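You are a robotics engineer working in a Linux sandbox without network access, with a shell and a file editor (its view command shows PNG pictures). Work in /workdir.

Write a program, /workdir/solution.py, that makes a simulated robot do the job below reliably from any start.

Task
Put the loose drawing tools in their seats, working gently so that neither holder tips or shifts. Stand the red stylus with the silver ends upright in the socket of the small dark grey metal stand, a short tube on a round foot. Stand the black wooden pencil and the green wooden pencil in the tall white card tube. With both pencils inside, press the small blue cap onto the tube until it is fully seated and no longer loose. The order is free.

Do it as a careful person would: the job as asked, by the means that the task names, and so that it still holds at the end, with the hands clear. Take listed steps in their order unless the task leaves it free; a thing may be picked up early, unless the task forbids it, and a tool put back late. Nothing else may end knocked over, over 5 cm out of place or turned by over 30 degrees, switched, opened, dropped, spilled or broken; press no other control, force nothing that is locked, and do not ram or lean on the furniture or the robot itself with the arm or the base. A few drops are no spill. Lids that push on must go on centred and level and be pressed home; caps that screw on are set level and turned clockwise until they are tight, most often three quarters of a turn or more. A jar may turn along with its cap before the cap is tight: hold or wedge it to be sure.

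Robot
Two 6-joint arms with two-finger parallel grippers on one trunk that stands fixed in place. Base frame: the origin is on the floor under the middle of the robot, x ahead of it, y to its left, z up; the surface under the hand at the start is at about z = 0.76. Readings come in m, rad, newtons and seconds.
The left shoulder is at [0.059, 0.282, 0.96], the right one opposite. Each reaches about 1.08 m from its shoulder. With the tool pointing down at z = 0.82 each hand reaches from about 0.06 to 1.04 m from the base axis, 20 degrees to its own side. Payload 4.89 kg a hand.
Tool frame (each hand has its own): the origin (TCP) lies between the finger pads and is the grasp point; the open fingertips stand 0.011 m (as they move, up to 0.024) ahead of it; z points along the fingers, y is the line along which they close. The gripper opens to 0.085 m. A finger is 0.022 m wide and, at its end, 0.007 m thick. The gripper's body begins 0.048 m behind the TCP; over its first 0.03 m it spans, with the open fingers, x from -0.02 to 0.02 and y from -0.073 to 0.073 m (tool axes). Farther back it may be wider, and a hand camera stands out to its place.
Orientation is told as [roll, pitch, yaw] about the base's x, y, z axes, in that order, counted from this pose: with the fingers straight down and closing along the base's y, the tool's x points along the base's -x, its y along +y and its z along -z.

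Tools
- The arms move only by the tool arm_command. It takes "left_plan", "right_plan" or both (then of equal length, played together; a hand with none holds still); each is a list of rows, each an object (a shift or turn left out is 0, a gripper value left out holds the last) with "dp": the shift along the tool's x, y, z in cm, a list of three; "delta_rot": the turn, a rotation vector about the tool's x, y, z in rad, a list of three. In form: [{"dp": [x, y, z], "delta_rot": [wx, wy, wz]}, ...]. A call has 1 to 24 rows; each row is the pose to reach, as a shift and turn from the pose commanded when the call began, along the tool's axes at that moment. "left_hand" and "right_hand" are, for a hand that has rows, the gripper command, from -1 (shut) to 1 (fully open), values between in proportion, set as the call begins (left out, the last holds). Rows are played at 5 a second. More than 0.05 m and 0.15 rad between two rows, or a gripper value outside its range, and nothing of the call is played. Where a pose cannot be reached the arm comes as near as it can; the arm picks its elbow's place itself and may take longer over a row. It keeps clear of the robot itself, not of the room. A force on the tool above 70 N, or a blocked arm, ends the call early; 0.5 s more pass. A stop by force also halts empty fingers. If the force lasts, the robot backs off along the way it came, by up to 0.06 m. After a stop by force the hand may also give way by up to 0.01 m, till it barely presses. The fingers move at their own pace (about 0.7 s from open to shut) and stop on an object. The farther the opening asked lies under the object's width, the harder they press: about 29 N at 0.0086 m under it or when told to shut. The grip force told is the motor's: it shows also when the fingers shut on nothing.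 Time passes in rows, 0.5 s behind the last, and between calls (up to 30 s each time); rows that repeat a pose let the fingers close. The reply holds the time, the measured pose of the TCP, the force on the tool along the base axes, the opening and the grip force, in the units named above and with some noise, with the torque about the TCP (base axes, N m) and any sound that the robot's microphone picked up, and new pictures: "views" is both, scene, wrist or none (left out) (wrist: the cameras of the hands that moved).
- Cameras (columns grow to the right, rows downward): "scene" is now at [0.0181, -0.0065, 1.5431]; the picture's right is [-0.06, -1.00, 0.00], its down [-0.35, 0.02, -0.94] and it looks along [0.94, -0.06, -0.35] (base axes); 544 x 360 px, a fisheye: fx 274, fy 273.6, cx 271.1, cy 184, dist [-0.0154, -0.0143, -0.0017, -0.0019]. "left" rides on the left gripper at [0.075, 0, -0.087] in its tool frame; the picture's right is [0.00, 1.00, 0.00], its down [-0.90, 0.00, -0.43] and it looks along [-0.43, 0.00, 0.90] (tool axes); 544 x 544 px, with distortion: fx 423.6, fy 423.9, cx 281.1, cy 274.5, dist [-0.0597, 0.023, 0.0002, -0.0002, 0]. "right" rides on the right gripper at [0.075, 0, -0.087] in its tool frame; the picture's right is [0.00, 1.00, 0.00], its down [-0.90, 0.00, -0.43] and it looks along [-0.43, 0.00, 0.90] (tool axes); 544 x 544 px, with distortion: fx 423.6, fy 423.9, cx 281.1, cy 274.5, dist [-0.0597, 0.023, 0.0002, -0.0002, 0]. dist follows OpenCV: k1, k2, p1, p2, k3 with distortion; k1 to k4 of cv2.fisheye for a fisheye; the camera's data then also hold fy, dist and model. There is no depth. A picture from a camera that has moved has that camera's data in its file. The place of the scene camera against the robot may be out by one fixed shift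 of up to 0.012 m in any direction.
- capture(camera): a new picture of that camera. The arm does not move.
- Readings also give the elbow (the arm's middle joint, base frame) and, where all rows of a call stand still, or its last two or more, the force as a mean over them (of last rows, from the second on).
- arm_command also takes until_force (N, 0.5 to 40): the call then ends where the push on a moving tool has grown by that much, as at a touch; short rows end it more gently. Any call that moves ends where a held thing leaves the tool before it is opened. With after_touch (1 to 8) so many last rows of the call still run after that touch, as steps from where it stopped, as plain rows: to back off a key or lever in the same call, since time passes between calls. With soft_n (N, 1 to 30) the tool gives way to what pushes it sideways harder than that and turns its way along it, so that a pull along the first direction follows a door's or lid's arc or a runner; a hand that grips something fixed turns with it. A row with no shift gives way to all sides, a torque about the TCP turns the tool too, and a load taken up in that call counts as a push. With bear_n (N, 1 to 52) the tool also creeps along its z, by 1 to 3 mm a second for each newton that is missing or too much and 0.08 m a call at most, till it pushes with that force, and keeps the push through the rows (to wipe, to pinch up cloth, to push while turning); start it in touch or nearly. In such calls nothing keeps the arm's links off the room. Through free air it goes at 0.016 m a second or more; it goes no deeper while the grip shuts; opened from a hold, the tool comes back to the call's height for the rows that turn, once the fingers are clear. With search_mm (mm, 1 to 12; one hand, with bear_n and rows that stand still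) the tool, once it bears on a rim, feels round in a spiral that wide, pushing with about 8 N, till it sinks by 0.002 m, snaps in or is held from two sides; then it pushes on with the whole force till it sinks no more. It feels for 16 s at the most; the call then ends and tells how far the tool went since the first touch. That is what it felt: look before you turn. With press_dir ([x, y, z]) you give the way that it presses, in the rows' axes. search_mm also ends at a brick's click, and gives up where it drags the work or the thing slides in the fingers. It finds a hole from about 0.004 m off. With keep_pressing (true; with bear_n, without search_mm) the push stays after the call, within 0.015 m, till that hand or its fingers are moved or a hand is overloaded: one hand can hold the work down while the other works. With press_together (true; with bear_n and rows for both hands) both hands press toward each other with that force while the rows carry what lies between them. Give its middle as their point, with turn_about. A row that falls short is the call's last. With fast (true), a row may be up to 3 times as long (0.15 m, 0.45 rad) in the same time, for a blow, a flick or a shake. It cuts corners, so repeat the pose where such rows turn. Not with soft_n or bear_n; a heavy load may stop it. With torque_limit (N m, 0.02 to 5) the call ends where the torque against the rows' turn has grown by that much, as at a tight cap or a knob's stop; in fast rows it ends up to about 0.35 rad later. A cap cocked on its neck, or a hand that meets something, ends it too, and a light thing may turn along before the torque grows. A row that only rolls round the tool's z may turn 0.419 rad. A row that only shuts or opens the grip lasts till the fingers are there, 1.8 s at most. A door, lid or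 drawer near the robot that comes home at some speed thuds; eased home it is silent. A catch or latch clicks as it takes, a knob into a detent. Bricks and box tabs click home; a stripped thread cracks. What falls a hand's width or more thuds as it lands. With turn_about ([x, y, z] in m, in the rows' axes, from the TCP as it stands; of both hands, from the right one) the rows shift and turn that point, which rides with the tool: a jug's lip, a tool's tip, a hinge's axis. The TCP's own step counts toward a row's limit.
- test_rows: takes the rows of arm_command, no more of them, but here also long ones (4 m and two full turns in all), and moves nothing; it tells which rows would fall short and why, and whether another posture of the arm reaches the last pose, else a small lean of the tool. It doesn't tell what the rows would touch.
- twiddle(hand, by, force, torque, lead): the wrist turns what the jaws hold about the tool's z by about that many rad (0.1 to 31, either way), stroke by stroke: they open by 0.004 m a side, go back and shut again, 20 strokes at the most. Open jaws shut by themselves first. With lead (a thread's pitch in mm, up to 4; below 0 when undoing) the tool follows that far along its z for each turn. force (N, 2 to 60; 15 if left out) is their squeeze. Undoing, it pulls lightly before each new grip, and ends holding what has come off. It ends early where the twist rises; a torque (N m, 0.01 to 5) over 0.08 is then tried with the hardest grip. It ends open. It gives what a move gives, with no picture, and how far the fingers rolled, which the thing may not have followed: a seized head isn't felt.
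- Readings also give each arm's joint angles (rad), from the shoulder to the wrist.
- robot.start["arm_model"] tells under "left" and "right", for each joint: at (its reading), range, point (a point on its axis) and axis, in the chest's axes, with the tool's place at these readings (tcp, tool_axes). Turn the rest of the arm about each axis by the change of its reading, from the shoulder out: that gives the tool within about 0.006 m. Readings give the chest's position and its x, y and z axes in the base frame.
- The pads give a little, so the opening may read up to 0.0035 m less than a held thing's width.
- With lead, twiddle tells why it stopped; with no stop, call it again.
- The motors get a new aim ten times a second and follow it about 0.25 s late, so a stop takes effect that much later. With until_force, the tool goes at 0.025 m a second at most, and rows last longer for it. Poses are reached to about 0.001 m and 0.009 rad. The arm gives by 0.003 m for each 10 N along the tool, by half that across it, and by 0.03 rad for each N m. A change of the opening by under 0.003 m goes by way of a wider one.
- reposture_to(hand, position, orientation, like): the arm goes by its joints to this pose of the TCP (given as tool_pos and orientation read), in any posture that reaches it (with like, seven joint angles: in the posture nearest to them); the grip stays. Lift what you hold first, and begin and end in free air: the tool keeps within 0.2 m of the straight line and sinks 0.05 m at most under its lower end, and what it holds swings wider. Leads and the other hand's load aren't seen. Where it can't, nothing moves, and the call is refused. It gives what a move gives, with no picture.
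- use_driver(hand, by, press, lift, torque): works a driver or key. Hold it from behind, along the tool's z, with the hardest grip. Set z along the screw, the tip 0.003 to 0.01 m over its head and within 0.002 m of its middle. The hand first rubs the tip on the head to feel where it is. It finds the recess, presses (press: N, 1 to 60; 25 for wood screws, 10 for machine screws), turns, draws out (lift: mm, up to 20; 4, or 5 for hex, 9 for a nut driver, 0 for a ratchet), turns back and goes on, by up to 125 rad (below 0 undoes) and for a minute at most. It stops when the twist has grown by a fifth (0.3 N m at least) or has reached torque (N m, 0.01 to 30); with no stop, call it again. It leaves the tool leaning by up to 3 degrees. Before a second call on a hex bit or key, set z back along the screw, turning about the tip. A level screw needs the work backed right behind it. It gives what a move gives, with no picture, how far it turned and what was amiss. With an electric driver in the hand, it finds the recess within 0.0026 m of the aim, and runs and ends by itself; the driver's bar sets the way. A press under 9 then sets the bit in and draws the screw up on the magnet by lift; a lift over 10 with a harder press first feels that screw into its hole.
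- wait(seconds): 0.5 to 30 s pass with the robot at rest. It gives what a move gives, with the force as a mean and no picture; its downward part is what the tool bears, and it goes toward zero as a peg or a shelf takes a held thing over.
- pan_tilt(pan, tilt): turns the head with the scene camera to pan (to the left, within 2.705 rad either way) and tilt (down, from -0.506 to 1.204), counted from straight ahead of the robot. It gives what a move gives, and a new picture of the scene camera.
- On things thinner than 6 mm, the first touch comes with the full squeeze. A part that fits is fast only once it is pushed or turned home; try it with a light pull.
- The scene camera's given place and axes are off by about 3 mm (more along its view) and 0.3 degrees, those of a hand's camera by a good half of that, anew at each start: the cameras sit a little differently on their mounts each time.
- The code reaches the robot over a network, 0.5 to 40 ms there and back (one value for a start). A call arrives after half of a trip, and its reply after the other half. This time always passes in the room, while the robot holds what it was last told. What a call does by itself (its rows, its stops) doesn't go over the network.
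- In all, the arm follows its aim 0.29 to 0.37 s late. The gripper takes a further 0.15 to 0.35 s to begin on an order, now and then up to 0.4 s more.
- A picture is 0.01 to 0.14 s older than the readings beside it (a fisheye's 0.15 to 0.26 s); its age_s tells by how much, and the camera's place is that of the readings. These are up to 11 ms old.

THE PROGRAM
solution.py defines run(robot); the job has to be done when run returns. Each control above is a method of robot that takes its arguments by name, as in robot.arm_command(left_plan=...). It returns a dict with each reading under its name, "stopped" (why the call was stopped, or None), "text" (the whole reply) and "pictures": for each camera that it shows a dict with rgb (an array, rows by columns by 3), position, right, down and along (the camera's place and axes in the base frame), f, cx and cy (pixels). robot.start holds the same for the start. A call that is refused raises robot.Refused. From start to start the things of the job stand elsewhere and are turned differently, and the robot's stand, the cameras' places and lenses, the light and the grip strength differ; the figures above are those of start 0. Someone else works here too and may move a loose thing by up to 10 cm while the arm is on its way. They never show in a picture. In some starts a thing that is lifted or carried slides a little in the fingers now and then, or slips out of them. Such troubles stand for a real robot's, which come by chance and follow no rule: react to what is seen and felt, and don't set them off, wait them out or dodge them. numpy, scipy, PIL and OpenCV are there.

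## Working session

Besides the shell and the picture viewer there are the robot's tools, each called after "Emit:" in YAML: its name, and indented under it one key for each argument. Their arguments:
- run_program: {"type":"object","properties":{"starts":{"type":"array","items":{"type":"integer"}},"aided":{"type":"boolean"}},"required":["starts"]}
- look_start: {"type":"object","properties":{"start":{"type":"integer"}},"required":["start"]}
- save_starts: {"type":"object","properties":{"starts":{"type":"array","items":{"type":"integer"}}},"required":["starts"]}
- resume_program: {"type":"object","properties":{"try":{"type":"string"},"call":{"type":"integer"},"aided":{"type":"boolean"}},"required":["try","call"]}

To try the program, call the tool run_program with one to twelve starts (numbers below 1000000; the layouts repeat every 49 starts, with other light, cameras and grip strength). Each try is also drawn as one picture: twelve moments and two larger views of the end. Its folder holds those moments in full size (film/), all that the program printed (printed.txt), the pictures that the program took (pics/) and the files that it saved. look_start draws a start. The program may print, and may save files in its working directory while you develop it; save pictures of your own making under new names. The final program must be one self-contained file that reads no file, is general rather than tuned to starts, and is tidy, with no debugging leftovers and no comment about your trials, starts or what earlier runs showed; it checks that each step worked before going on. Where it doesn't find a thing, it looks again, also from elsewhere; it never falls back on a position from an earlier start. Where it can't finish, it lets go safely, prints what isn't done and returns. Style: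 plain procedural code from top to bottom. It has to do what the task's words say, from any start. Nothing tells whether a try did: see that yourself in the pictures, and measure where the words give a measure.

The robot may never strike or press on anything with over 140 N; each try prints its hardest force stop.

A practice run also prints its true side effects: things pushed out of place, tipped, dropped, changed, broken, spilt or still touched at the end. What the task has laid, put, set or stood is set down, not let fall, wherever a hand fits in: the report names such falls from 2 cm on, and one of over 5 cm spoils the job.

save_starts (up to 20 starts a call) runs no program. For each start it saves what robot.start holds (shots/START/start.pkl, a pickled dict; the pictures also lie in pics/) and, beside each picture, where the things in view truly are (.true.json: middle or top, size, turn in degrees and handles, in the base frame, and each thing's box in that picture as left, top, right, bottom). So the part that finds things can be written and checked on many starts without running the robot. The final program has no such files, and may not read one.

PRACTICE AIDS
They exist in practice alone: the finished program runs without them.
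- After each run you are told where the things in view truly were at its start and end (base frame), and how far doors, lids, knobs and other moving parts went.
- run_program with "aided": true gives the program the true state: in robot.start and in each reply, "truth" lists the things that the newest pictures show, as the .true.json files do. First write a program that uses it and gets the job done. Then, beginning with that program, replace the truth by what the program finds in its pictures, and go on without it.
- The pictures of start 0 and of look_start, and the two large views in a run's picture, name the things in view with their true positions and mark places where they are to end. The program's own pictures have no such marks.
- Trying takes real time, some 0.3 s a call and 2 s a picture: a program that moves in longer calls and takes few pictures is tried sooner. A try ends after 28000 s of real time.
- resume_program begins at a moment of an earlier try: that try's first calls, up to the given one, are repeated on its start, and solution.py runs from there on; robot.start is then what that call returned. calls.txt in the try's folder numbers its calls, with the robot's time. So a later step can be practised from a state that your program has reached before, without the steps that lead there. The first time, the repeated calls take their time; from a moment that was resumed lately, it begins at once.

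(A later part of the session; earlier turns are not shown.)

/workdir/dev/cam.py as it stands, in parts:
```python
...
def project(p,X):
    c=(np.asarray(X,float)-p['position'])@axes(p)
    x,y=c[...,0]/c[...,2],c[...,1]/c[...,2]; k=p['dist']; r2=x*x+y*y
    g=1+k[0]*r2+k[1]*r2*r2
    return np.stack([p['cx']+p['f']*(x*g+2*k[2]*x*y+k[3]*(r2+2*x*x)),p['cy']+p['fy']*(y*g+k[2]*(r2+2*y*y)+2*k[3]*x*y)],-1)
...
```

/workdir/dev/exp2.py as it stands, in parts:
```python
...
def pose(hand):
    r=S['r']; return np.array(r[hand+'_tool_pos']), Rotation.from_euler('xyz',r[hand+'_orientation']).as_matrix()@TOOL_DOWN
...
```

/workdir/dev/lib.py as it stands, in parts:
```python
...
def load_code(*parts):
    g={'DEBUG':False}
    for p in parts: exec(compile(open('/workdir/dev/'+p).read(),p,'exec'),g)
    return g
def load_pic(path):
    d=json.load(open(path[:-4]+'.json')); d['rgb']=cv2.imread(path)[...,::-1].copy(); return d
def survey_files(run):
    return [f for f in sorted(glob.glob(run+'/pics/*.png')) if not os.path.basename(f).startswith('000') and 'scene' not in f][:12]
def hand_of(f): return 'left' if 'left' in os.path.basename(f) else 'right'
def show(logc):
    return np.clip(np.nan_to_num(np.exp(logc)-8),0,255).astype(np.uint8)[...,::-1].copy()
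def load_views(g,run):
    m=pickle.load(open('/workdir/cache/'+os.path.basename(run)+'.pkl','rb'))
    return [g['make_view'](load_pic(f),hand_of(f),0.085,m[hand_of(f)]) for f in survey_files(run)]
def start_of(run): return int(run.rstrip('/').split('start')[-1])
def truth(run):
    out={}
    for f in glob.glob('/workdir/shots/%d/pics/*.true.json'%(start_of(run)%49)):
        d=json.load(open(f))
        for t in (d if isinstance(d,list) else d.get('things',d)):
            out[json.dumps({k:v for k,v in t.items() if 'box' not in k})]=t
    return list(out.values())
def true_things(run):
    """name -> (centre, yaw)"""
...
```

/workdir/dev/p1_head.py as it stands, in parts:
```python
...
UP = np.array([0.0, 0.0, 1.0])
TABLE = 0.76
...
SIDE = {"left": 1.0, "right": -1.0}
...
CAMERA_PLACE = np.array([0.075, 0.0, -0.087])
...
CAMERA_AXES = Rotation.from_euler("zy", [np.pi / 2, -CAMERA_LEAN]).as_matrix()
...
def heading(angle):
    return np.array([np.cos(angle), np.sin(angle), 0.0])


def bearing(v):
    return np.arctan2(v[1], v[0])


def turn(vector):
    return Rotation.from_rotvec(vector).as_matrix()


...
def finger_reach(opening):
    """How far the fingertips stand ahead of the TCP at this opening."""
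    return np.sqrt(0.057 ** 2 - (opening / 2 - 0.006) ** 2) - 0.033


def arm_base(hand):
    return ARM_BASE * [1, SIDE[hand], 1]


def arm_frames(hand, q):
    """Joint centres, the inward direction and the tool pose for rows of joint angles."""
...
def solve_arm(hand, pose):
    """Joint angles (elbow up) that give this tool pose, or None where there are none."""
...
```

View /workdir/viz/close.png

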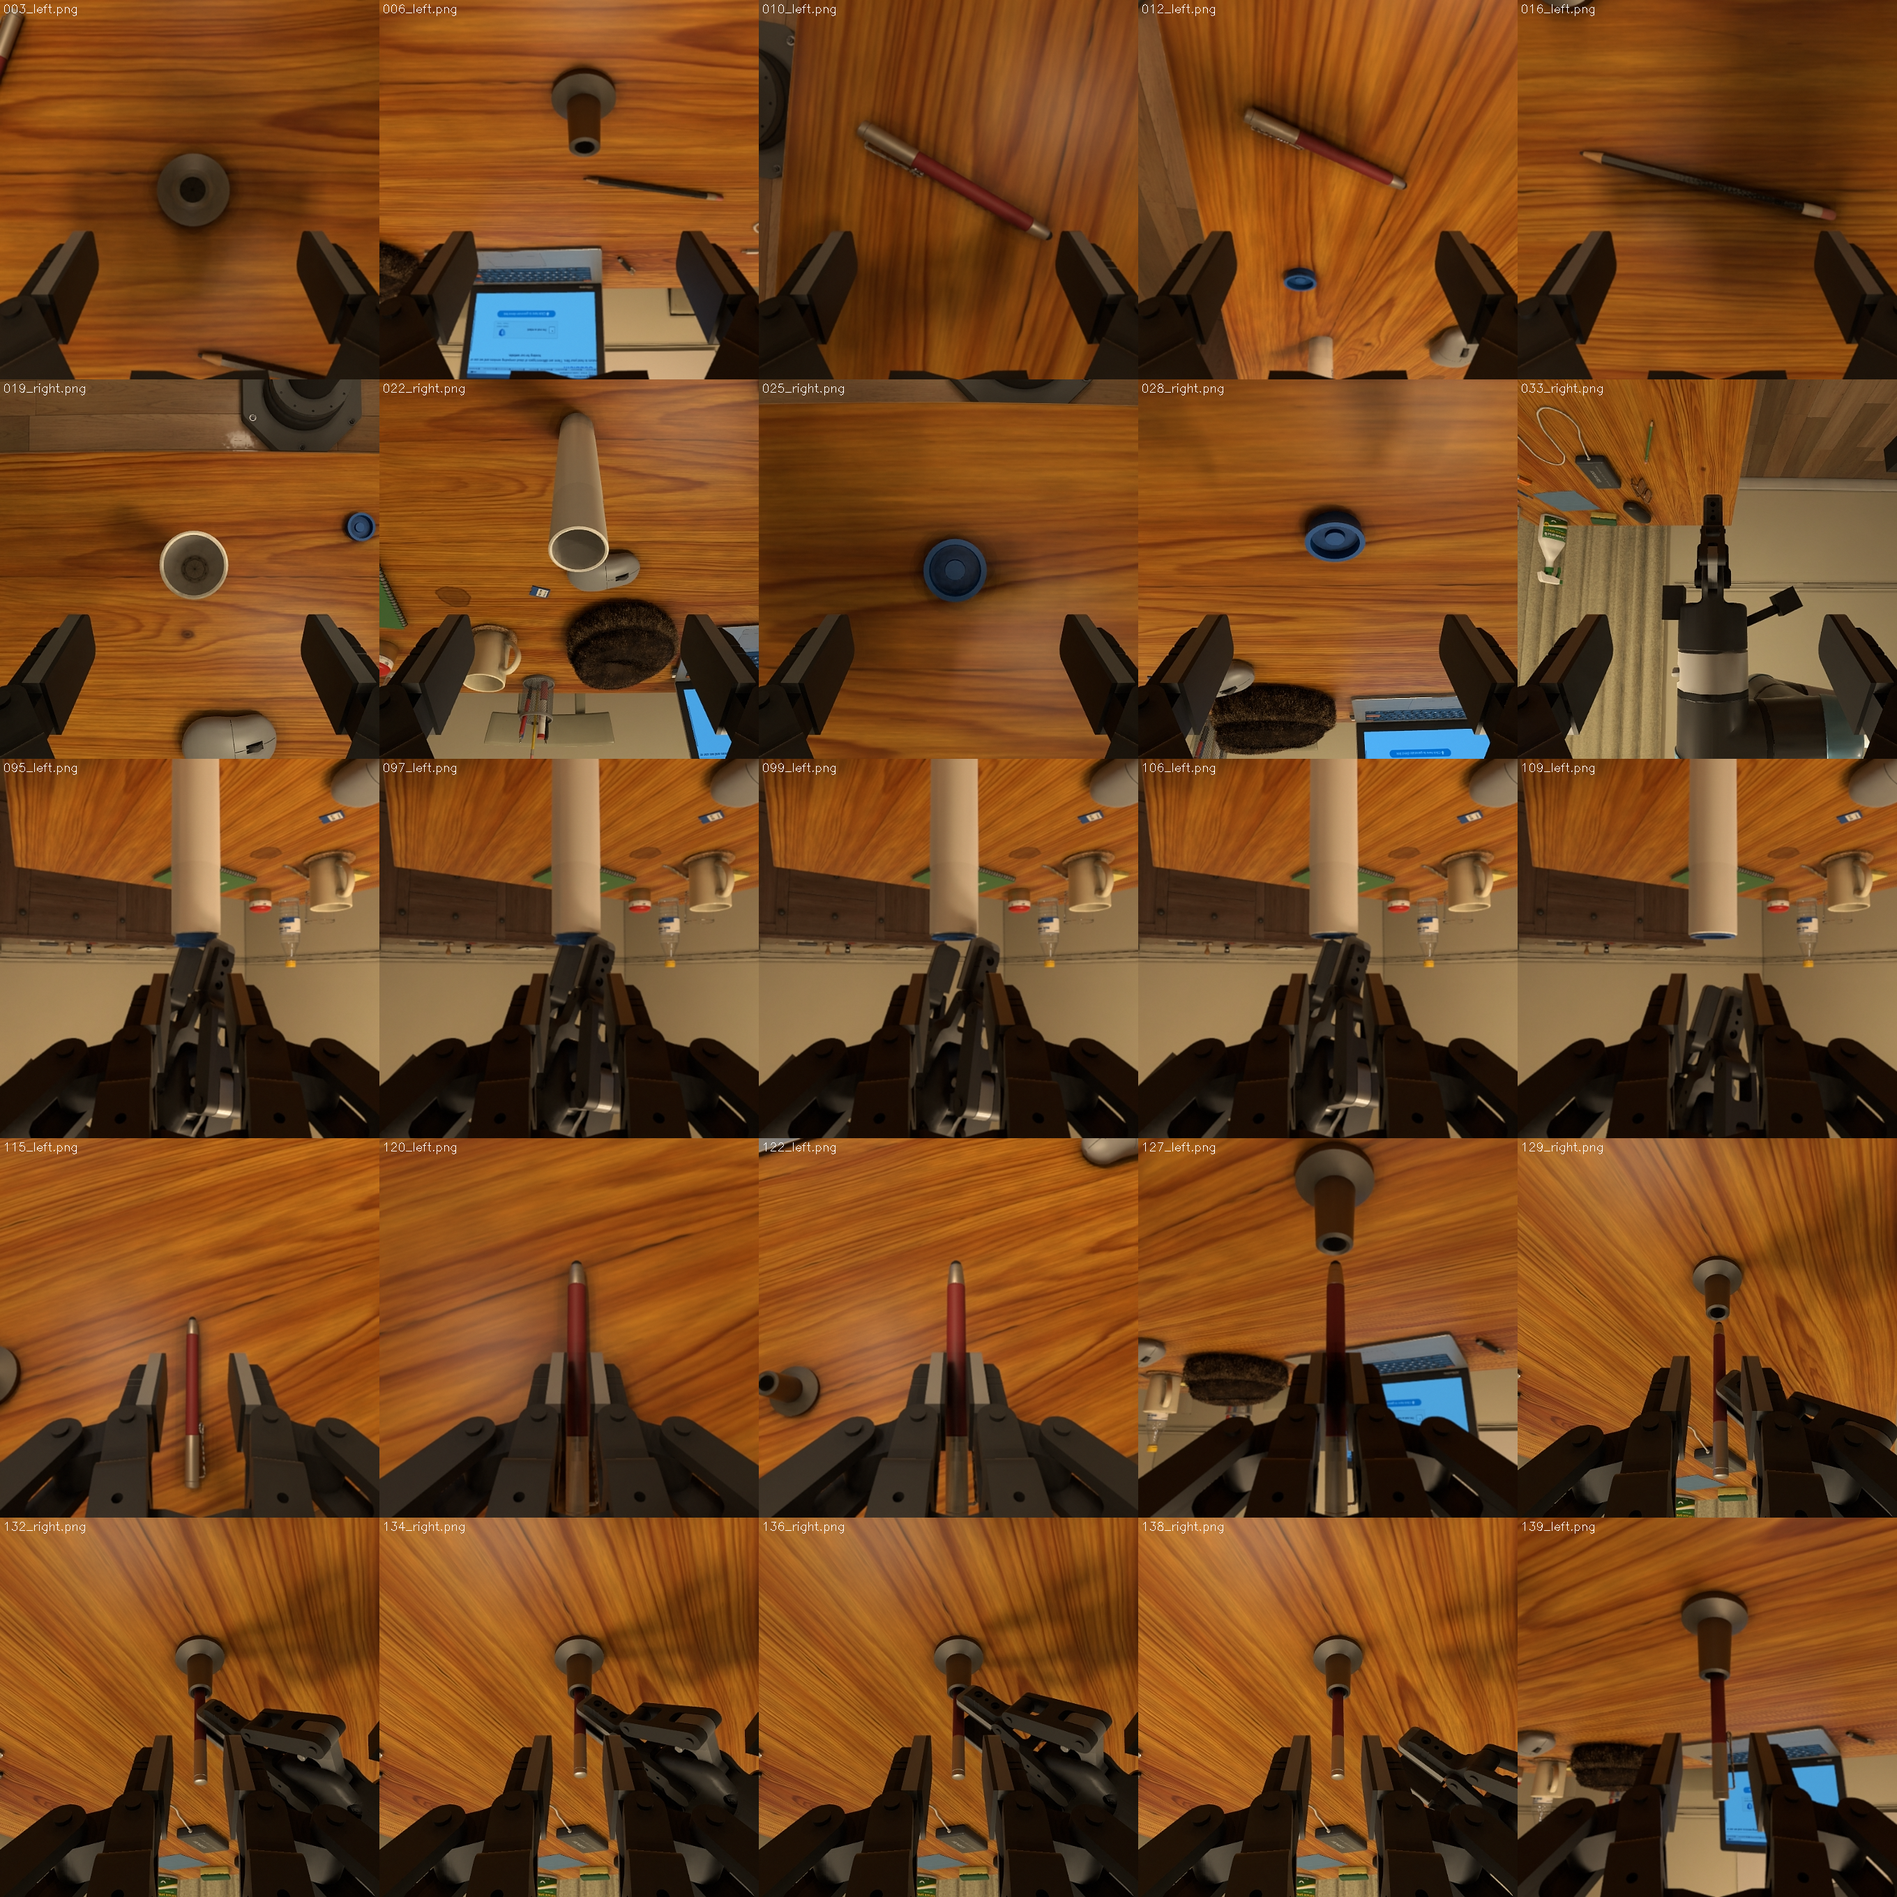

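```bash
cd /workdir/dev && cat > p3_camera.py <<'EOF'


# ---------------------------------------------------------------- pictures

def make_view(picture, hand, opening, mount, wood):
    """A hand camera's picture, straightened, as log colours less that of the wood, with the
    fingers blanked out. The camera's pose is corrected by the error of its mount."""
    lens = np.array([[picture["f"], 0, picture["cx"]], [0, picture["fy"], picture["cy"]], [0, 0, 1]])
    rgb = np.asarray(picture["rgb"], np.float32)
    warp = cv2.initUndistortRectifyMap(lens, np.array(picture["dist"], float), None, lens, rgb.shape[1::-1],
                                       cv2.CV_32FC1)
    rgb = cv2.remap(rgb, *warp, cv2.INTER_CUBIC, borderMode=cv2.BORDER_REPLICATE)
    axes = Rotation.from_matrix(np.array([picture["right"], picture["down"], picture["along"]]).T).as_matrix()
    place = np.array(picture["position"], float)
    view = SimpleNamespace(hand=hand, given=(place, axes), focus=np.diag(lens)[:2], centre=lens[:2, 2],
                           colours=(np.log(np.maximum(rgb, 0) + 8) - wood).astype(np.float32))
    remount(view, mount)
    reach = finger_reach(opening)
    for side in (1, -1):
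        finger = [(x, side * (opening / 2 + y), z) for x in (-0.013, 0.013) for y, z in
                  ((0, reach + 0.002), (0.011, reach + 0.002), (0.024, reach - 0.036), (0.05, -0.06), (0, -0.06))]
        blank(view, place + (np.array(finger) - CAMERA_PLACE) @ CAMERA_AXES @ axes.T)
    return view


def remount(view, mount):
    place, axes = view.given
    view.place, view.axes = place + axes @ mount[:3], axes @ turn(mount[3:])


def pixels(view, points):
    """The column and row at which points show."""
    local = (points - view.place) @ view.axes
    return local[..., :2] / np.maximum(local[..., 2:], 1e-3) * view.focus + view.centre


def blank(view, corners):
    """Take what a convex body hides out of a view."""
    outline = cv2.convexHull(np.clip(pixels(view, corners), -5000, 5000).astype(np.int32))
    view.colours[cv2.fillConvexPoly(np.zeros(view.colours.shape[:2], np.uint8), outline, 1) > 0] = np.nan


def sample(view, points):
    """The colours at a grid of points; nan where the view doesn't show them."""
    return cv2.remap(view.colours, pixels(view, points).astype(np.float32), None, cv2.INTER_LINEAR,
                     borderMode=cv2.BORDER_CONSTANT, borderValue=(np.nan,) * 4)


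def level_grid(area, height, step):
    """Points of a level grid between an area's two corners, indexed by x and y."""
    x, y = np.meshgrid(*(np.arange(low, high, step) for low, high in zip(*area)), indexing="ij")
    return np.stack([x, y, np.full_like(x, height)], -1)


def blurred(image, sigma):
    """A Gaussian blur that passes over nan."""
    known = np.isfinite(image)
    total = cv2.GaussianBlur(np.where(known, image, 0).astype(np.float32), (0, 0), sigma)
    return total / np.maximum(cv2.GaussianBlur(known.astype(np.float32), (0, 0), sigma), 1e-6)


def wood_colour(view):
    colours = sample(view, level_grid(OPEN_DESK, TABLE, 0.005)).reshape(-1, 3)
    return np.nanmedian(colours, 0)


def calibrate(views):
    """The mount's error (shift and turn, in camera axes) of each hand camera: the one with which
    the wood grain of all views falls together on the table."""
    mounts = np.zeros((2, 6))
    prior = np.tile(np.repeat([1 / 0.002, 1 / 0.004], 3), 2) ** 2
    for step, sigma in [(0.003, 1.5)] * 4 + [(0.002, 1.0)] * 3 + [(0.001, 1.0)] * 2:
        grid = level_grid(OPEN_DESK, TABLE, step)
        totals, grains = np.zeros((*grid.shape[:2], 14)), []
        for view in views:
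            colours = sample(view, grid)
            grain = blurred(colours[..., 1], sigma) - blurred(colours[..., 1], 4 * sigma)
            wood = np.isfinite(colours[..., 1]) & (blurred(colours[..., 0] - colours[..., 2], 1.0) > -0.6)
            wood = cv2.erode(wood.astype(np.uint8), np.ones((round(0.012 / step),) * 2)) > 0
            grain /= grain[wood].std()
            gx, gy = (slope[wood] for slope in np.gradient(grain, step))
            ray = grid[wood] - view.place
            pull = np.stack([gx, gy, -(gx * ray[:, 0] + gy * ray[:, 1]) / ray[:, 2]], 1)
            slopes = np.zeros((len(ray), 2, 6))
            slopes[:, list(SIDE).index(view.hand)] = np.hstack([pull @ view.axes, np.cross(ray, pull) @ view.axes])
            rows = np.column_stack([slopes.reshape(-1, 12), grain[wood], np.ones(len(ray))])
            totals[wood] += rows
            grains.append((wood, rows))
        normal, wanted = np.diag(prior), -prior * mounts.ravel()
        for wood, rows in grains:
            rows = rows - totals[wood] / totals[wood][:, 13:]
            weighted = rows[:, :12].T / (1 + (rows[:, 12] / 0.5) ** 2)
            normal, wanted = normal + weighted @ rows[:, :12], wanted + weighted @ rows[:, 12]
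        mounts += np.linalg.solve(normal, wanted).reshape(2, 6)
        for view in views:
            remount(view, mounts[list(SIDE).index(view.hand)])
    return dict(zip(SIDE, mounts))


def mosaic(views):
    """One view of the whole desk as from far above: the median of these views."""
    step, distance = 0.001, 20.0
    grid = level_grid(DESK, TABLE + 0.004, step)
    layers = np.sort([sample(view, grid) - wood_colour(view) for view in views], axis=0)
    count = np.isfinite(layers).sum(0, keepdims=True)
    colours = sum(np.take_along_axis(layers, index, 0)[0] for index in ((count - 1) // 2, count // 2)) / 2
    middle = np.array(grid.shape[:2]) // 2
    return SimpleNamespace(place=grid[tuple(middle)] + distance * UP, axes=np.array([[0, 1, 0], [1, 0, 0], [0, 0, -1]]),
                           focus=np.full(2, distance / step), centre=middle[::-1], colours=colours)
EOF
cat > p4_find.py <<'EOF'


# ---------------------------------------------------------------- finding things

def paint(colours, name):
    weights, floor = PAINTS[name]
    return np.maximum(colours @ np.float32(weights), floor)


def match(view, probes, points, axes, gap):
    """How well a view shows a thing in each of these poses, up to 1. A probe compares the colours a
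    gap inside and outside an edge, on the thing's left and right, and the weaker side counts."""
    rays = view.place - points
    across = np.cross(axes, rays + 1e-6)
    across /= np.linalg.norm(across, axis=1, keepdims=True)
    frames = np.stack([across, np.cross(across, axes), -axes], 1)
    gap = max(gap, 0.7 * np.linalg.norm(rays, axis=1).mean() / view.focus[0])
    score = 0
    for name, weight, edge, outward in probes:
        local = np.array([edge - gap * outward, edge + gap * outward])[:, None] * [[[1, 1, 1]], [[-1, 1, 1]]]
        colours = sample(view, points[:, None] + local.reshape(-1, 3) @ frames).reshape(len(points), 2, 2, -1, 3)
        if name == "any":
            contrast = 2 * np.linalg.norm(colours[:, 0] - colours[:, 1], axis=-1)
        else:
            contrast = paint(colours[:, 0], name) - paint(colours[:, 1], name)
        score = score + weight * np.nan_to_num(np.tanh(1.5 * contrast).min(1)).mean(1)
    return score


def best_of(views, probes, kind, points, axes, gap):
    """The pose, of these, that the views bear out best; only the three best views count for each."""
    scores = np.sort([match(view, probes, points, axes, gap) for view in views], axis=0)[-3:].mean(0)
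    best = scores.argmax()
    return SimpleNamespace(kind=kind, point=points[best], axis=axes[best], score=scores[best])


def search(views, probes, thing, moves, counts, gap, pivot=0.0):
    """The best pose on a grid round a thing's pose. A move is a step of its point and of its
    axis, which turns about a pivot that far behind the point; counts are the steps each way."""
    steps = np.stack(np.meshgrid(*(np.arange(-count, count + 1) for count in counts)), -1).reshape(-1, len(moves))
    changes = steps[np.argsort(np.abs(steps).sum(1))] @ np.reshape(moves, (-1, 6))
    axes = thing.axis + changes[:, 3:]
    axes /= np.linalg.norm(axes, axis=1, keepdims=True)
    return best_of(views, probes, thing.kind, thing.point + changes[:, :3] + pivot * (axes - thing.axis), axes, gap)


def polish(views, probes, thing, shifts, leans, step, pivot=0.0):
    """Refine a pose by ever smaller steps: shifts along some directions, leans toward others."""
    lever = max(thing.kind.length / 2, thing.kind.radius)
    moves = np.array([(*shift, 0, 0, 0) for shift in shifts] + [(0, 0, 0, *lean / lever) for lean in leans])
    while step > 0.00008:
        thing = search(views, probes, thing, step * moves, [1] * len(moves), 1.3 * step, pivot)
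        step *= 0.72
    return thing


def find_rod(view, kind, area):
    """The likeliest place of a rod that lies on the table within an area."""
    step, angles = 0.002, np.radians(np.arange(0, 180, 3))
    grid = level_grid(area, TABLE + kind.radius, step)
    key = np.nan_to_num(paint(sample(view, grid), kind.marks[0][0]))
    ridges = np.minimum(cv2.morphologyEx(key, cv2.MORPH_TOPHAT, np.ones((7, 7))), 1)
    start, end = kind.body
    x, y = step * np.mgrid[-40:41, -40:41]
    lines = [cv2.filter2D(ridges, -1, np.float32((np.abs(y * np.cos(a) - x * np.sin(a)) < step)
                                                 & (np.hypot(x, y) < (end - start) / 2))) for a in angles]
    angle, row, column = np.unravel_index(np.argpartition(lines, -3000, axis=None)[-3000:], np.shape(lines))
    axes = np.array([heading(a + half) for half in (0, np.pi) for a in angles[angle]])
    middles = np.tile(grid[row, column], (2, 1))
    rod = best_of([view], kind.marks, kind, middles + (start + end) / 2 * axes, axes, 0.003)
    aside = np.cross(UP, rod.axis)
    rod = polish([view], kind.marks, rod, [rod.axis, aside], [aside], step, kind.length / 2)
    return best_of([view], kind.marks, kind, rod.point[None], rod.axis[None], 0.0025)


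def find_round(views, kind, area):
    """The likeliest place of a round thing that stands on the table within an area."""
    step = 0.006
    points = level_grid(area, TABLE + kind.length, step).reshape(-1, 3)
    thing = best_of(views, kind.marks, kind, points, np.tile(UP, (len(points), 1)), step)
    score = search(views, kind.marks, thing, np.eye(6)[:2] * step / 4, [3, 3], step / 2).score
    thing = polish(views, kind.edges, thing, np.eye(3)[:2], [], step / 2)
    thing.score = score
    return thing
EOF
cat > p1b_kinds.py <<'EOF'


# ---------------------------------------------------------------- what the things look like

# The part of the desk that is searched, and the part that is mostly bare wood.
DESK = ((0.44, -0.64), (1.12, 0.68))
OPEN_DESK = ((0.55, -0.55), (0.97, 0.55))

# Paints: weights on the log of red, green and blue, scaled so that a part differs from the wood by
# about 1, and the value under which differences don't count.
PAINTS = {"dark": ((0, -1.7, 0), -9), "light": ((0, 1.7, 0), -9), "grey": ((-2.2, 1.8, 0.4), -9),
          "green": ((-1.7, 2.3, -0.6), 0.25), "red": ((2, -2.7, 0.7), -9), "pink": ((4.5, -6.1, 1.6), -9),
          "cool": ((-0.5, 0, 0.5), -9), "blue": ((-2, 0, 2), 2.3)}


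# Probes: a paint, a weight, points of an edge and the way out of the paint there. Their frame is
# (across the line of sight, toward the camera, back along the thing's axis); lengths come in mm.
def sides(paint, weight, radius, start, end, count):
    """The outline of a stretch of a cylinder."""
    return paint, weight, np.linspace((radius, 0, start), (radius, 0, end), count) / 1000, np.array([1, 0, 0])


def border(paint, weight, radius, depth, way):
    """Where a paint ends along a rod, on the way backward (1) or toward the tip (-1)."""
    return paint, weight, np.array([[0.15, 1, 0], [0.5, 0.85, 0]]) * radius / 1000 + [0, 0, depth / 1000], way * UP


def arc(paint, weight, radius, depth, start, end, count):
    """A piece of a circle round the axis, between angles counted from the side nearest the camera."""
    outward = np.array([heading(np.radians(90 - angle)) for angle in np.linspace(start, end, count)])
    return paint, weight, (radius * outward + depth * UP) / 1000, outward


def pencil_kind(body_marks):
    ends = [sides("grey", 0.1, 3.7, 152, 160, 2), sides("pink", 0.1, 3.5, 165, 169, 2),
            border("light", 0.1, 3.7, 149, -1), border("pink", 0.1, 3.5, 162.5, -1), border("cool", 0.1, 0, 172, 1)]
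    edges = [sides("any", 0.7, 3.7, 18, 146, 33), border("light", 0.15, 3.7, 149, -1), border("light", 0.15, 3.3, 15, 1)]
    return SimpleNamespace(shape="rod", length=0.172, radius=0.004, body=(0.015, 0.149), marks=body_marks + ends,
                           edges=edges)


BLACK_PENCIL = pencil_kind([sides("grey", 0.35, 3.7, 20, 144, 12), sides("dark", 0.15, 3.7, 20, 144, 6),
                            sides("green", -0.45, 3.7, 20, 144, 6)])
GREEN_PENCIL = pencil_kind([sides("green", 0.55, 3.7, 20, 144, 12)])
STYLUS = SimpleNamespace(
    shape="rod", length=0.121, radius=0.0045, body=(0.014, 0.087),
    marks=[sides("red", 0.45, 4.5, 18, 76, 8), sides("grey", 0.2, 4.5, 92, 118, 4), border("red", 0.15, 4.5, 14, -1),
           border("red", 0.15, 4.5, 87, 1), border("grey", 0.05, 0, 121, 1)],
    edges=[sides("red", 0.35, 4.5, 16, 84, 18), sides("any", 0.25, 4.5, 16, 118, 26), border("red", 0.2, 4.4, 14, -1),
           border("red", 0.2, 4.5, 87, 1)])
TUBE = SimpleNamespace(
    shape="round", length=0.2, radius=0.0185, outline=[(0.02, 0.204)],
    marks=[sides("grey", 1.0, 18.5, 10, 190, 8)],
    edges=[sides("grey", 0.3, 18.5, 10, 190, 10), arc("light", 0.35, 18.5, 0, 10, 170, 9),
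           arc("dark", 0.35, 16.5, 0, 10, 170, 9)])
STAND = SimpleNamespace(
    shape="round", length=0.05, radius=0.024, outline=[(0.025, 0.012), (0.012, 0.05)],
    marks=[arc("grey", 0.45, 24, 46, 20, 110, 4), sides("dark", 0.3, 10.5, 6, 24, 2), arc("dark", 0.25, 7, 0, 90, 160, 2)],
    edges=[arc("grey", 0.3, 24, 46, 10, 120, 8), sides("dark", 0.15, 10, 4, 20, 4), arc("dark", 0.55, 6.5, 0, 10, 170, 9)])
CAP = SimpleNamespace(
    shape="round", length=0.01, radius=0.01725, outline=[(0.018, 0.01)],
    marks=[arc("blue", 1.0, 16.8, 2, 10, 170, 7)],
    edges=[arc("cool", 0.55, 17.25, 0.3, 92, 175, 12), arc("cool", 0.45, 16, 9.7, 5, 62, 9)])
KINDS = {"tube": TUBE, "stand": STAND, "cap": CAP, "stylus": STYLUS, "black pencil": BLACK_PENCIL,
         "green pencil": GREEN_PENCIL}
EOF
python3 - <<'EOF'
s=open('/workdir/dev/lib.py').read()
a=s.index('def load_views'); b=s.index('def start_of')
s=s[:a]+'''def load_views(g,run):
    m=pickle.load(open('/workdir/cache/'+os.path.basename(run)+'.pkl','rb'))
    return raw_views(g,run,m)
def raw_views(g,run,m=None):
    views=[g['make_view'](load_pic(f),hand_of(f),0.085,m[hand_of(f)] if m else np.zeros(6),0) for f in survey_files(run)]
    for h in ('left','right'):
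        w=np.median([g['wood_colour'](v) for v in views if v.hand==h],0)
        for v in views:
            if v.hand==h: v.colours-=w
    return views
'''+s[b:]
s=s.replace("np.exp(logc)-8","np.exp(logc+np.log([178,100,38]))-8")
s+='''
def overlay(g,view,thing,probes,im=None,zoom=1,col=(0,255,0)):
    if im is None: im=cv2.resize(show(view.colours),None,fx=zoom,fy=zoom,interpolation=cv2.INTER_CUBIC)
    ray=view.place-thing.point; a=np.cross(thing.axis,ray+1e-6); a/=np.linalg.norm(a)
    F=np.array([a,np.cross(a,thing.axis),-thing.axis])
    for n,w,e,o in probes:
        for m in (1,-1):
            for p in g['pixels'](view,thing.point+(e*[m,1,1])@F):
                if np.abs(p).max()<5000: cv2.circle(im,tuple(np.round(((p+0.5)*zoom-0.5)*4).astype(int).tolist()),4,col,-1,cv2.LINE_AA,2)
    return im
def crop(g,view,thing,probes,half=0.04,size=360):
    mid=thing.point-thing.axis*min(thing.kind.length/2,0.02 if thing.kind.shape=='round' else 1)
    c=g['pixels'](view,mid); r=half*view.focus[0]/np.linalg.norm(view.place-mid)
    zoom=size/(2*r); im=overlay(g,view,thing,probes,zoom=zoom)
    return cv2.getRectSubPix(im,(size,size),tuple((c*zoom).tolist()))
'''
open('/workdir/dev/lib.py','w').write(s)
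EOF
cat > t_find.py <<'EOF'
from lib import *
g=load_code('p1_head.py','p1b_kinds.py','p3_camera.py','p4_find.py'); globals().update(g)
np.set_printoptions(suppress=True,linewidth=200,precision=1)
for run in sys.argv[1:]:
    views=load_views(g,run); T=true_things(run); out=[]; t0=time.time()
    for n in ('tube','stand'):
        th=find_round(views,KINDS[n],DESK); out.append('%s %.2f %s'%(n,th.score,1000*(th.point-T[n][0])[:2]))
    t1=time.time(); M=mosaic(views); t2=time.time()
    th=find_round([M],CAP,DESK); out.append('cap %.2f %s'%(th.score,1000*(th.point-T['cap'][0])[:2]))
    for n in ('stylus','black pencil','green pencil'):
        th=find_rod(M,KINDS[n],DESK); mid=th.point-th.axis*th.kind.length/2
        c,y=T['stylus'] if n=='stylus' else min(T['pencils'],key=lambda p:np.linalg.norm(p[0]-mid))
        out.append('%s %.2f %s %.1f'%(n[:5],th.score,1000*np.array([(mid-c)@th.axis,(mid-c)@np.cross(UP,th.axis)]),np.degrees((bearing(th.axis)-y+np.pi)%(2*np.pi)-np.pi)))
    print(start_of(run),' | '.join(out),'| t %.1f %.1f %.1f'%(t1-t0,t2-t1,time.time()-t2),flush=True)
EOF
python3 t_find.py ../runs/010_start*
```

```text
0 tube 0.81 [-0.7  1.2] | stand 0.64 [-1.2  0.1] | cap 0.96 [-1.   1.3] | stylu 0.85 [0.2 2.1] 0.3 | black 0.63 [ 0.5 -0.8] -0.2 | green 0.85 [ 0.7 -0.3] -0.1 | t 3.8 3.5 11.5
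1 tube 0.25 [ 4.6 -1.9] | stand 0.85 [-1.5  0.5] | cap 0.99 [ 0.6 -0. ] | stylu 0.86 [1.3 2.6] 0.2 | black 0.71 [ 0.4 -1.1] 0.3 | green 0.81 [-1.1  1.4] -0.2 | t 2.7 3.1 11.1
10 tube 0.57 [0.6 1.5] | stand 0.82 [ 0.5 -1.2] | cap 0.99 [0.3 0.2] | stylu 0.81 [2. 2.] -0.5 | black 0.77 [-2.3  0.7] 0.4 | green 0.85 [0.7 0.4] -0.2 | t 2.8 2.7 10.7
11 tube 0.75 [ 1.5 -0.3] | stand 0.82 [-1.7 -0.9] | cap 0.98 [ 0.4 -1.1] | stylu 0.85 [1.9 1.1] 0.2 | black 0.77 [1.5 2.5] -0.4 | green 0.84 [ 2.3 -0.9] -0.0 | t 2.8 3.0 9.2
12 tube 0.78 [ 2.4 -0.9] | stand 0.73 [-0.5  1.7] | cap 1.00 [ 2.  -2.2] | stylu 0.87 [-1.3  3. ] -0.4 | black 0.72 [-0.2 -0.8] -0.3 | green 0.88 [ 1.  -0.5] 0.8 | t 2.7 2.8 11.5
2 tube 0.56 [-1.7 -1.2] | stand 0.86 [ 1.6 -0.2] | cap 0.98 [0.3 2.3] | stylu 0.85 [-0.7  2.4] -0.0 | black 0.76 [-1.2  0.5] -0.1 | green 0.77 [0.2 1.7] -0.1 | t 3.1 3.3 10.3
3 tube 0.76 [ 1.7 -2.2] | stand 0.81 [-0.7 -0.2] | cap 0.99 [ 0.8 -2. ] | stylu 0.45 [-20.  -2.] 179.8 | black 0.73 [ 1.6 -0.1] 0.0 | green 0.83 [ 0.9 -1.1] -0.1 | t 2.7 3.0 10.2
4 tube 0.58 [ 0.9 -0.6] | stand 0.82 [-1.6  0.7] | cap 0.99 [ 0.4 -2.1] | stylu 0.80 [-3.7  1.8] 0.9 | black 0.78 [-0.6 -2.3] 0.1 | green 0.74 [-1.9 -1.2] 0.0 | t 2.5 2.8 10.4
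5 tube 0.39 [1.3 1.7] | stand 0.81 [1.5 1.7] | cap 0.98 [1.6 0.6] | stylu 0.87 [-3.   2.9] -0.1 | black 0.73 [ 2.1 -1.9] -0.3 | green 0.91 [-1.5  1.4] -0.2 | t 2.6 3.5 11.3
6 tube 0.56 [0.4 0.4] | stand 0.80 [-0.9 -0.6] | cap 0.99 [-1.   0.4] | stylu 0.84 [-1.1  1.3] -0.6 | black 0.73 [-0.4 -0.3] -0.5 | green 0.80 [ 0.9 -1.8] 0.5 | t 2.7 3.1 11.2
7 tube 0.56 [-2.2 -0.8] | stand 0.80 [-1.6 -2.2] | cap 0.99 [-2.6 -2.5] | stylu 0.86 [-0.5  1.3] 0.1 | black 0.71 [1.2 0.9] 0.2 | green 0.79 [ 1.4 -0.2] -0.5 | t 3.4 3.4 10.8
9 tube 0.76 [1.7 0.7] | stand 0.74 [ 0.5 -0.3] | cap 0.98 [ 1.6 -1.1] | stylu 0.80 [-2.2  2.8] 0.7 | black 0.67 [-0.4 -0.5] 0.8 | green 0.84 [-1.2  1.1] -0.0 | t 2.6 2.8 11.0
```

```bash
cd /workdir/dev && cat > t_agree.py <<'EOF'
from lib import *
g=load_code('p1_head.py','p1b_kinds.py','p3_camera.py','p4_find.py'); globals().update(g)
np.set_printoptions(suppress=True,linewidth=200,precision=1)
for run in sys.argv[1:]:
    views=load_views(g,run); T=true_things(run)
    print(run, pickle.load(open('/workdir/shots/%d/start.pkl'%start_of(run),'rb')).get('chest axes'))
    for n in ('cap','stand','tube'):
        k=KINDS[n]; p=np.array([*T[n][0][:2],TABLE+k.length]); s=''
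        for i,v in enumerate(views):
            th=SimpleNamespace(kind=k,point=p,axis=UP)
            if match(v,k.marks,p[None],UP[None],0.004)[0]>0.5:
                th=polish([v],k.edges,th,np.eye(3)[:2],[],0.002)
                s+=' %d:%s'%(i,1000*(th.point-p)[:2])
        print(' ',n,p[:2]*1000,s)
EOF
python3 t_agree.py ../runs/010_start{7,12,2,0}
```

```text
../runs/010_start7 [[1.0, -0.0002, 0.0], [0.0002, 1.0, 0.0], [0.0, 0.0, 1.0]]
  cap [ 620. -300.]  6:[-2.3 -1.8] 9:[-2.8 -2.7] 10:[-3.1 -0.8] 11:[-2.8 -0.6]
  stand [789.  72.]  2:[-0.8  1. ] 3:[-0.4  0. ] 4:[-0.7  0.8] 5:[-1.2  1. ] 8:[-1.8 -1.7] 9:[-1.3 -2.2] 11:[-1.4 -2.1]
  tube [ 549. -276.]  9:[1.4 5.3] 10:[-2.2 -0.8] 11:[-2.3 -0.8]
../runs/010_start12 [[1.0, 0.0, 0.0], [0.0, 1.0, 0.0], [0.0, 0.0, 1.0]]
  cap [ 620. -300.]  6:[ 1.7 -0.5] 9:[ 2.1 -1.7] 10:[ 2.3 -2. ] 11:[ 1.7 -2.3]
  stand [905. -26.]  2:[-0.9  2.1] 8:[ 1.8 -0.2] 11:[ 2.1 -0.1]
  tube [ 869. -224.]  8:[ 2.5 -1. ] 9:[1.7 0.4] 10:[-0.2 -1.3] 11:[ 0.8 -0.8]
../runs/010_start2 [[1.0, -0.0002, 0.0], [0.0002, 1.0, 0.0], [0.0, 0.0, 1.0]]
  cap [ 670. -250.]  6:[-0.7 -0.1] 9:[-1.6 -1. ] 10:[-1.8 -0.4] 11:[-1.6  0.7]
  stand [955. 178.]  1:[ 0.6 -1.3] 2:[ 2.1 -0.5] 3:[ 1.7 -1.2] 4:[ 1.5 -0.2] 5:[1.3 0.1]
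  tube [ 923. -105.]  8:[-1.6 -1.1] 9:[-1.7 -1.6]
../runs/010_start0 [[1.0, -0.0002, 0.0], [0.0002, 1.0, 0.0], [0.0, 0.0, 1.0]]
  cap [ 670. -200.]  6:[-1.   2.4] 9:[-1.1  1.1] 10:[-1.3  0.9] 11:[-1.9  1.1]
  stand [1018.    7.]  2:[-0.8 -0.4] 8:[-1.3  0.7]
  tube [716. -46.]  3:[ 0.4 -1.2] 8:[-1.   1.4] 9:[-0.7  1.1] 11:[-0.6  1. ]
```

```bash
cd /workdir/dev && cat > t_cal2.py <<'EOF'
from lib import *
g=load_code('p1_head.py','p1b_kinds.py','p3_camera.py','p4_find.py'); globals().update(g)
np.set_printoptions(suppress=True,linewidth=220,precision=1)
def twists(v,model):
    place,axes=v.given; tool=axes@CAMERA_AXES.T; tcp=place-tool@CAMERA_PLACE
    cols=[np.r_[axes[:,i],0,0,0] for i in range(3)]+[np.r_[0,0,0,axes[:,i]] for i in range(3)]; sig=[0.002]*3+[0.004]*3
    if 'j' in model:
        a=arm_frames(v.hand,solve_arm(v.hand,(tcp,tool)))
        for ax,p in ((UP,arm_base(v.hand)),(a.inward[0],arm_base(v.hand)),(a.inward[0],a.elbow[0]),(a.inward[0],a.wrist[0]),(a.link[0],a.knuckle[0])):
            cols.append(np.r_[np.cross(ax,place-p),ax]); sig.append(0.003)
    if 'b' in model:
        for e in np.eye(3): cols.append(np.r_[e,0,0,0]); sig.append(0.002)
    if 'r' in model:
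        for e in np.eye(3): cols.append(np.r_[np.cross(e,place-arm_base(v.hand)),e]); sig.append(0.002)
    return np.array(cols).T,np.array(sig)
def cal(views,model):
    n=len(twists(views[0],model)[1]); TW=[]
    for i,v in enumerate(views):
        t,sig=twists(v,model)
        if model=='free': W=np.zeros((6,6*len(views))); W[:,6*i:6*i+6]=t; S=np.tile(sig,len(views))
        else: W=np.zeros((6,2*n)); k=list(SIDE).index(v.hand); W[:,k*n:k*n+n]=t; S=np.tile(sig,2)
        TW.append(W)
    x=np.zeros(len(S)); prior=1/S**2*PW
    def apply():
        for v,W in zip(views,TW):
            d=W@x; v.place=v.given[0]+d[:3]; v.axes=turn(d[3:])@v.given[1]
    apply()
    for step,sigma in [(0.003,1.5)]*4+[(0.002,1.0)]*3+[(0.001,1.0)]*4:
        grid=level_grid(OPEN_DESK,TABLE,step); G=[]; cnt=np.zeros(grid.shape[:2]); tot=cnt.copy()
        for view in views:
            colours=sample(view,grid)
            grain=blurred(colours[...,1],sigma)-blurred(colours[...,1],4*sigma)
            wood=np.isfinite(colours[...,1])&(blurred(colours[...,0]-colours[...,2],1.0)>-0.6)
            wood=cv2.erode(wood.astype(np.uint8),np.ones((round(0.012/step),)*2))>0
            grain/=grain[wood].std()
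            gx,gy=np.gradient(grain,step); ray=grid-view.place
            pull=np.stack([gx,gy,-(gx*ray[...,0]+gy*ray[...,1])/ray[...,2]],-1)
            G.append((wood,grain,np.concatenate([pull,np.cross(ray,pull)],-1).astype(np.float32)))
        N=np.diag(prior); b=-prior*x; cost=[]
        for i in range(len(views)):
            for j in range(i):
                m=G[i][0]&G[j][0]
                if m.sum()<200: continue
                r=G[i][1][m]-G[j][1][m]; J=np.hstack([G[i][2][m],-G[j][2][m]]).astype(float); w=1/(1+(r/0.7)**2); W=np.vstack([TW[i],TW[j]])
                N+=W.T@((J.T*w)@J)@W; b+=W.T@((J.T*w)@r); cost.append(np.log1p((r/0.7)**2))
        x+=np.linalg.solve(N,b); apply()
    return x,np.concatenate(cost).mean()
PW=100
for run in sys.argv[1:]:
    views=raw_views(g,run); T=true_things(run); print(run)
    for model in ('','b','j','br','jb','free'):
        x,c=cal(views,model); print(' model',model,'cost %.4f'%c, 1000*x if model!='free' else '')
        s=''
        for n in ('cap','stand'):
            k=KINDS[n]; p=np.array([*T[n][0][:2],TABLE+k.length]); s+='    '+n
            for i,v in enumerate(views):
                th=SimpleNamespace(kind=k,point=p,axis=UP)
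                if match(v,k.marks,p[None],UP[None],0.004)[0]>0.5:
                    th=polish([v],k.edges,th,np.eye(3)[:2],[],0.002); s+=' %d:%s'%(i,1000*(th.point-p)[:2])
        print(s,flush=True)
EOF
python3 t_cal2.py ../runs/010_start{7,12}
```

```text
../runs/010_start7
 model  cost 0.1959 [ 1.2 -1.1 -0.4 -2.2 -1.4  8.  -0.6  0.1  1.3 -0.7  2.1  7.7]
    cap 6:[-2.2 -1.9] 9:[-2.7 -2.5] 10:[-3.  -0.9] 11:[-2.8 -0.6]    stand 2:[-0.9  1.2] 3:[-0.5  0.1] 4:[-0.9  0.9] 5:[-1.2  1. ] 8:[-1.7 -1.7] 9:[-1.4 -2.1] 11:[-1.6 -2.1]
 model b cost 0.0870 [ 1.  -0.9  1.  -1.4 -0.   5.3 -0.8 -0.3  2.2 -0.3  0.2  1.5 -1.3  2.2  4.8  1.   1.2  1.6]
    cap 6:[-1.2 -0.3] 9:[-1.5 -1.9] 10:[-1.7 -0.4] 11:[-1.6 -0.1]    stand 2:[-0.9  0.2] 3:[-0.3  0. ] 4:[-0.8  0. ] 5:[-0.8  0.2] 8:[-0.9  0.1] 9:[-0.9  0.1] 11:[-0.9 -0.2]
 model j cost 0.0865 [ 1.1 -0.7  0.9 -0.8 -0.2  5.2 -1.7  3.9 -0.7 -0.8 -0.2  0.1  0.5  1.5 -0.6  0.8  3.8 -1.8 -1.9 -0.4  0.2  1.3]
    cap 6:[-1.5 -2.3] 9:[-1.9 -3. ] 10:[-2.1 -2.3] 11:[-1.9 -1.8]    stand 2:[-0.9 -0.8] 4:[-0.8 -1. ] 5:[-0.9 -0.8] 8:[-0.7 -1.8] 9:[-0.8 -1.4] 11:[-0.9 -1.1]
 model br cost 0.0856 [ 0.9 -0.9  1.  -1.4  0.1  5.5 -1.6 -0.9  1.3 -0.1 -1.4  1.2 -0.2  0.2  1.6 -1.4  2.   4.7  0.8  1.1  0.3 -0.4 -2.1  0.7]
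    cap 6:[-1.3 -0.1] 9:[-1.4 -1.6] 10:[-1.6 -0.2] 11:[-1.3 -0.2]    stand 2:[-1.   0.5] 3:[-0.6  0.2] 4:[-0.9  0.2] 5:[-0.9  0.3] 8:[-0.9  0.4] 9:[-1.   0.5] 11:[-1.   0.1]
 model jb cost 0.0838 [ 1.1 -0.8  0.9 -1.2 -0.3  5.2  1.5  1.4  0.  -0.3  0.2 -1.5 -0.7  1.3  0.   0.3  1.5 -1.   1.1  4.   0.9 -0.  -0.3 -0.3  0.9  1.2  0.7  1.3]
    cap 6:[-0.8  0. ] 9:[-1.  -1.2] 10:[-1.3 -0.1] 11:[-1.   0.1]    stand 2:[-1.  1.] 4:[-0.9  0.9] 5:[-1.  1.] 8:[-0.9  0.5] 9:[-1.   0.9] 11:[-0.9  1.1]Traceback (most recent call last):
  File "/workdir/dev/t_cal2.py", line 52, in <module>
    x,c=cal(views,model); print(' model',model,'cost %.4f'%c, 1000*x if model!='free' else '')
        ~~~^^^^^^^^^^^^^
  File "/workdir/dev/t_cal2.py", line 20, in cal
    if model=='free': W=np.zeros((6,6*len(views))); W[:,6*i:6*i+6]=t; S=np.tile(sig,len(views))
                                                    ~^^^^^^^^^^^^^
ValueError: could not broadcast input array from shape (6,9) into shape (6,6)
```

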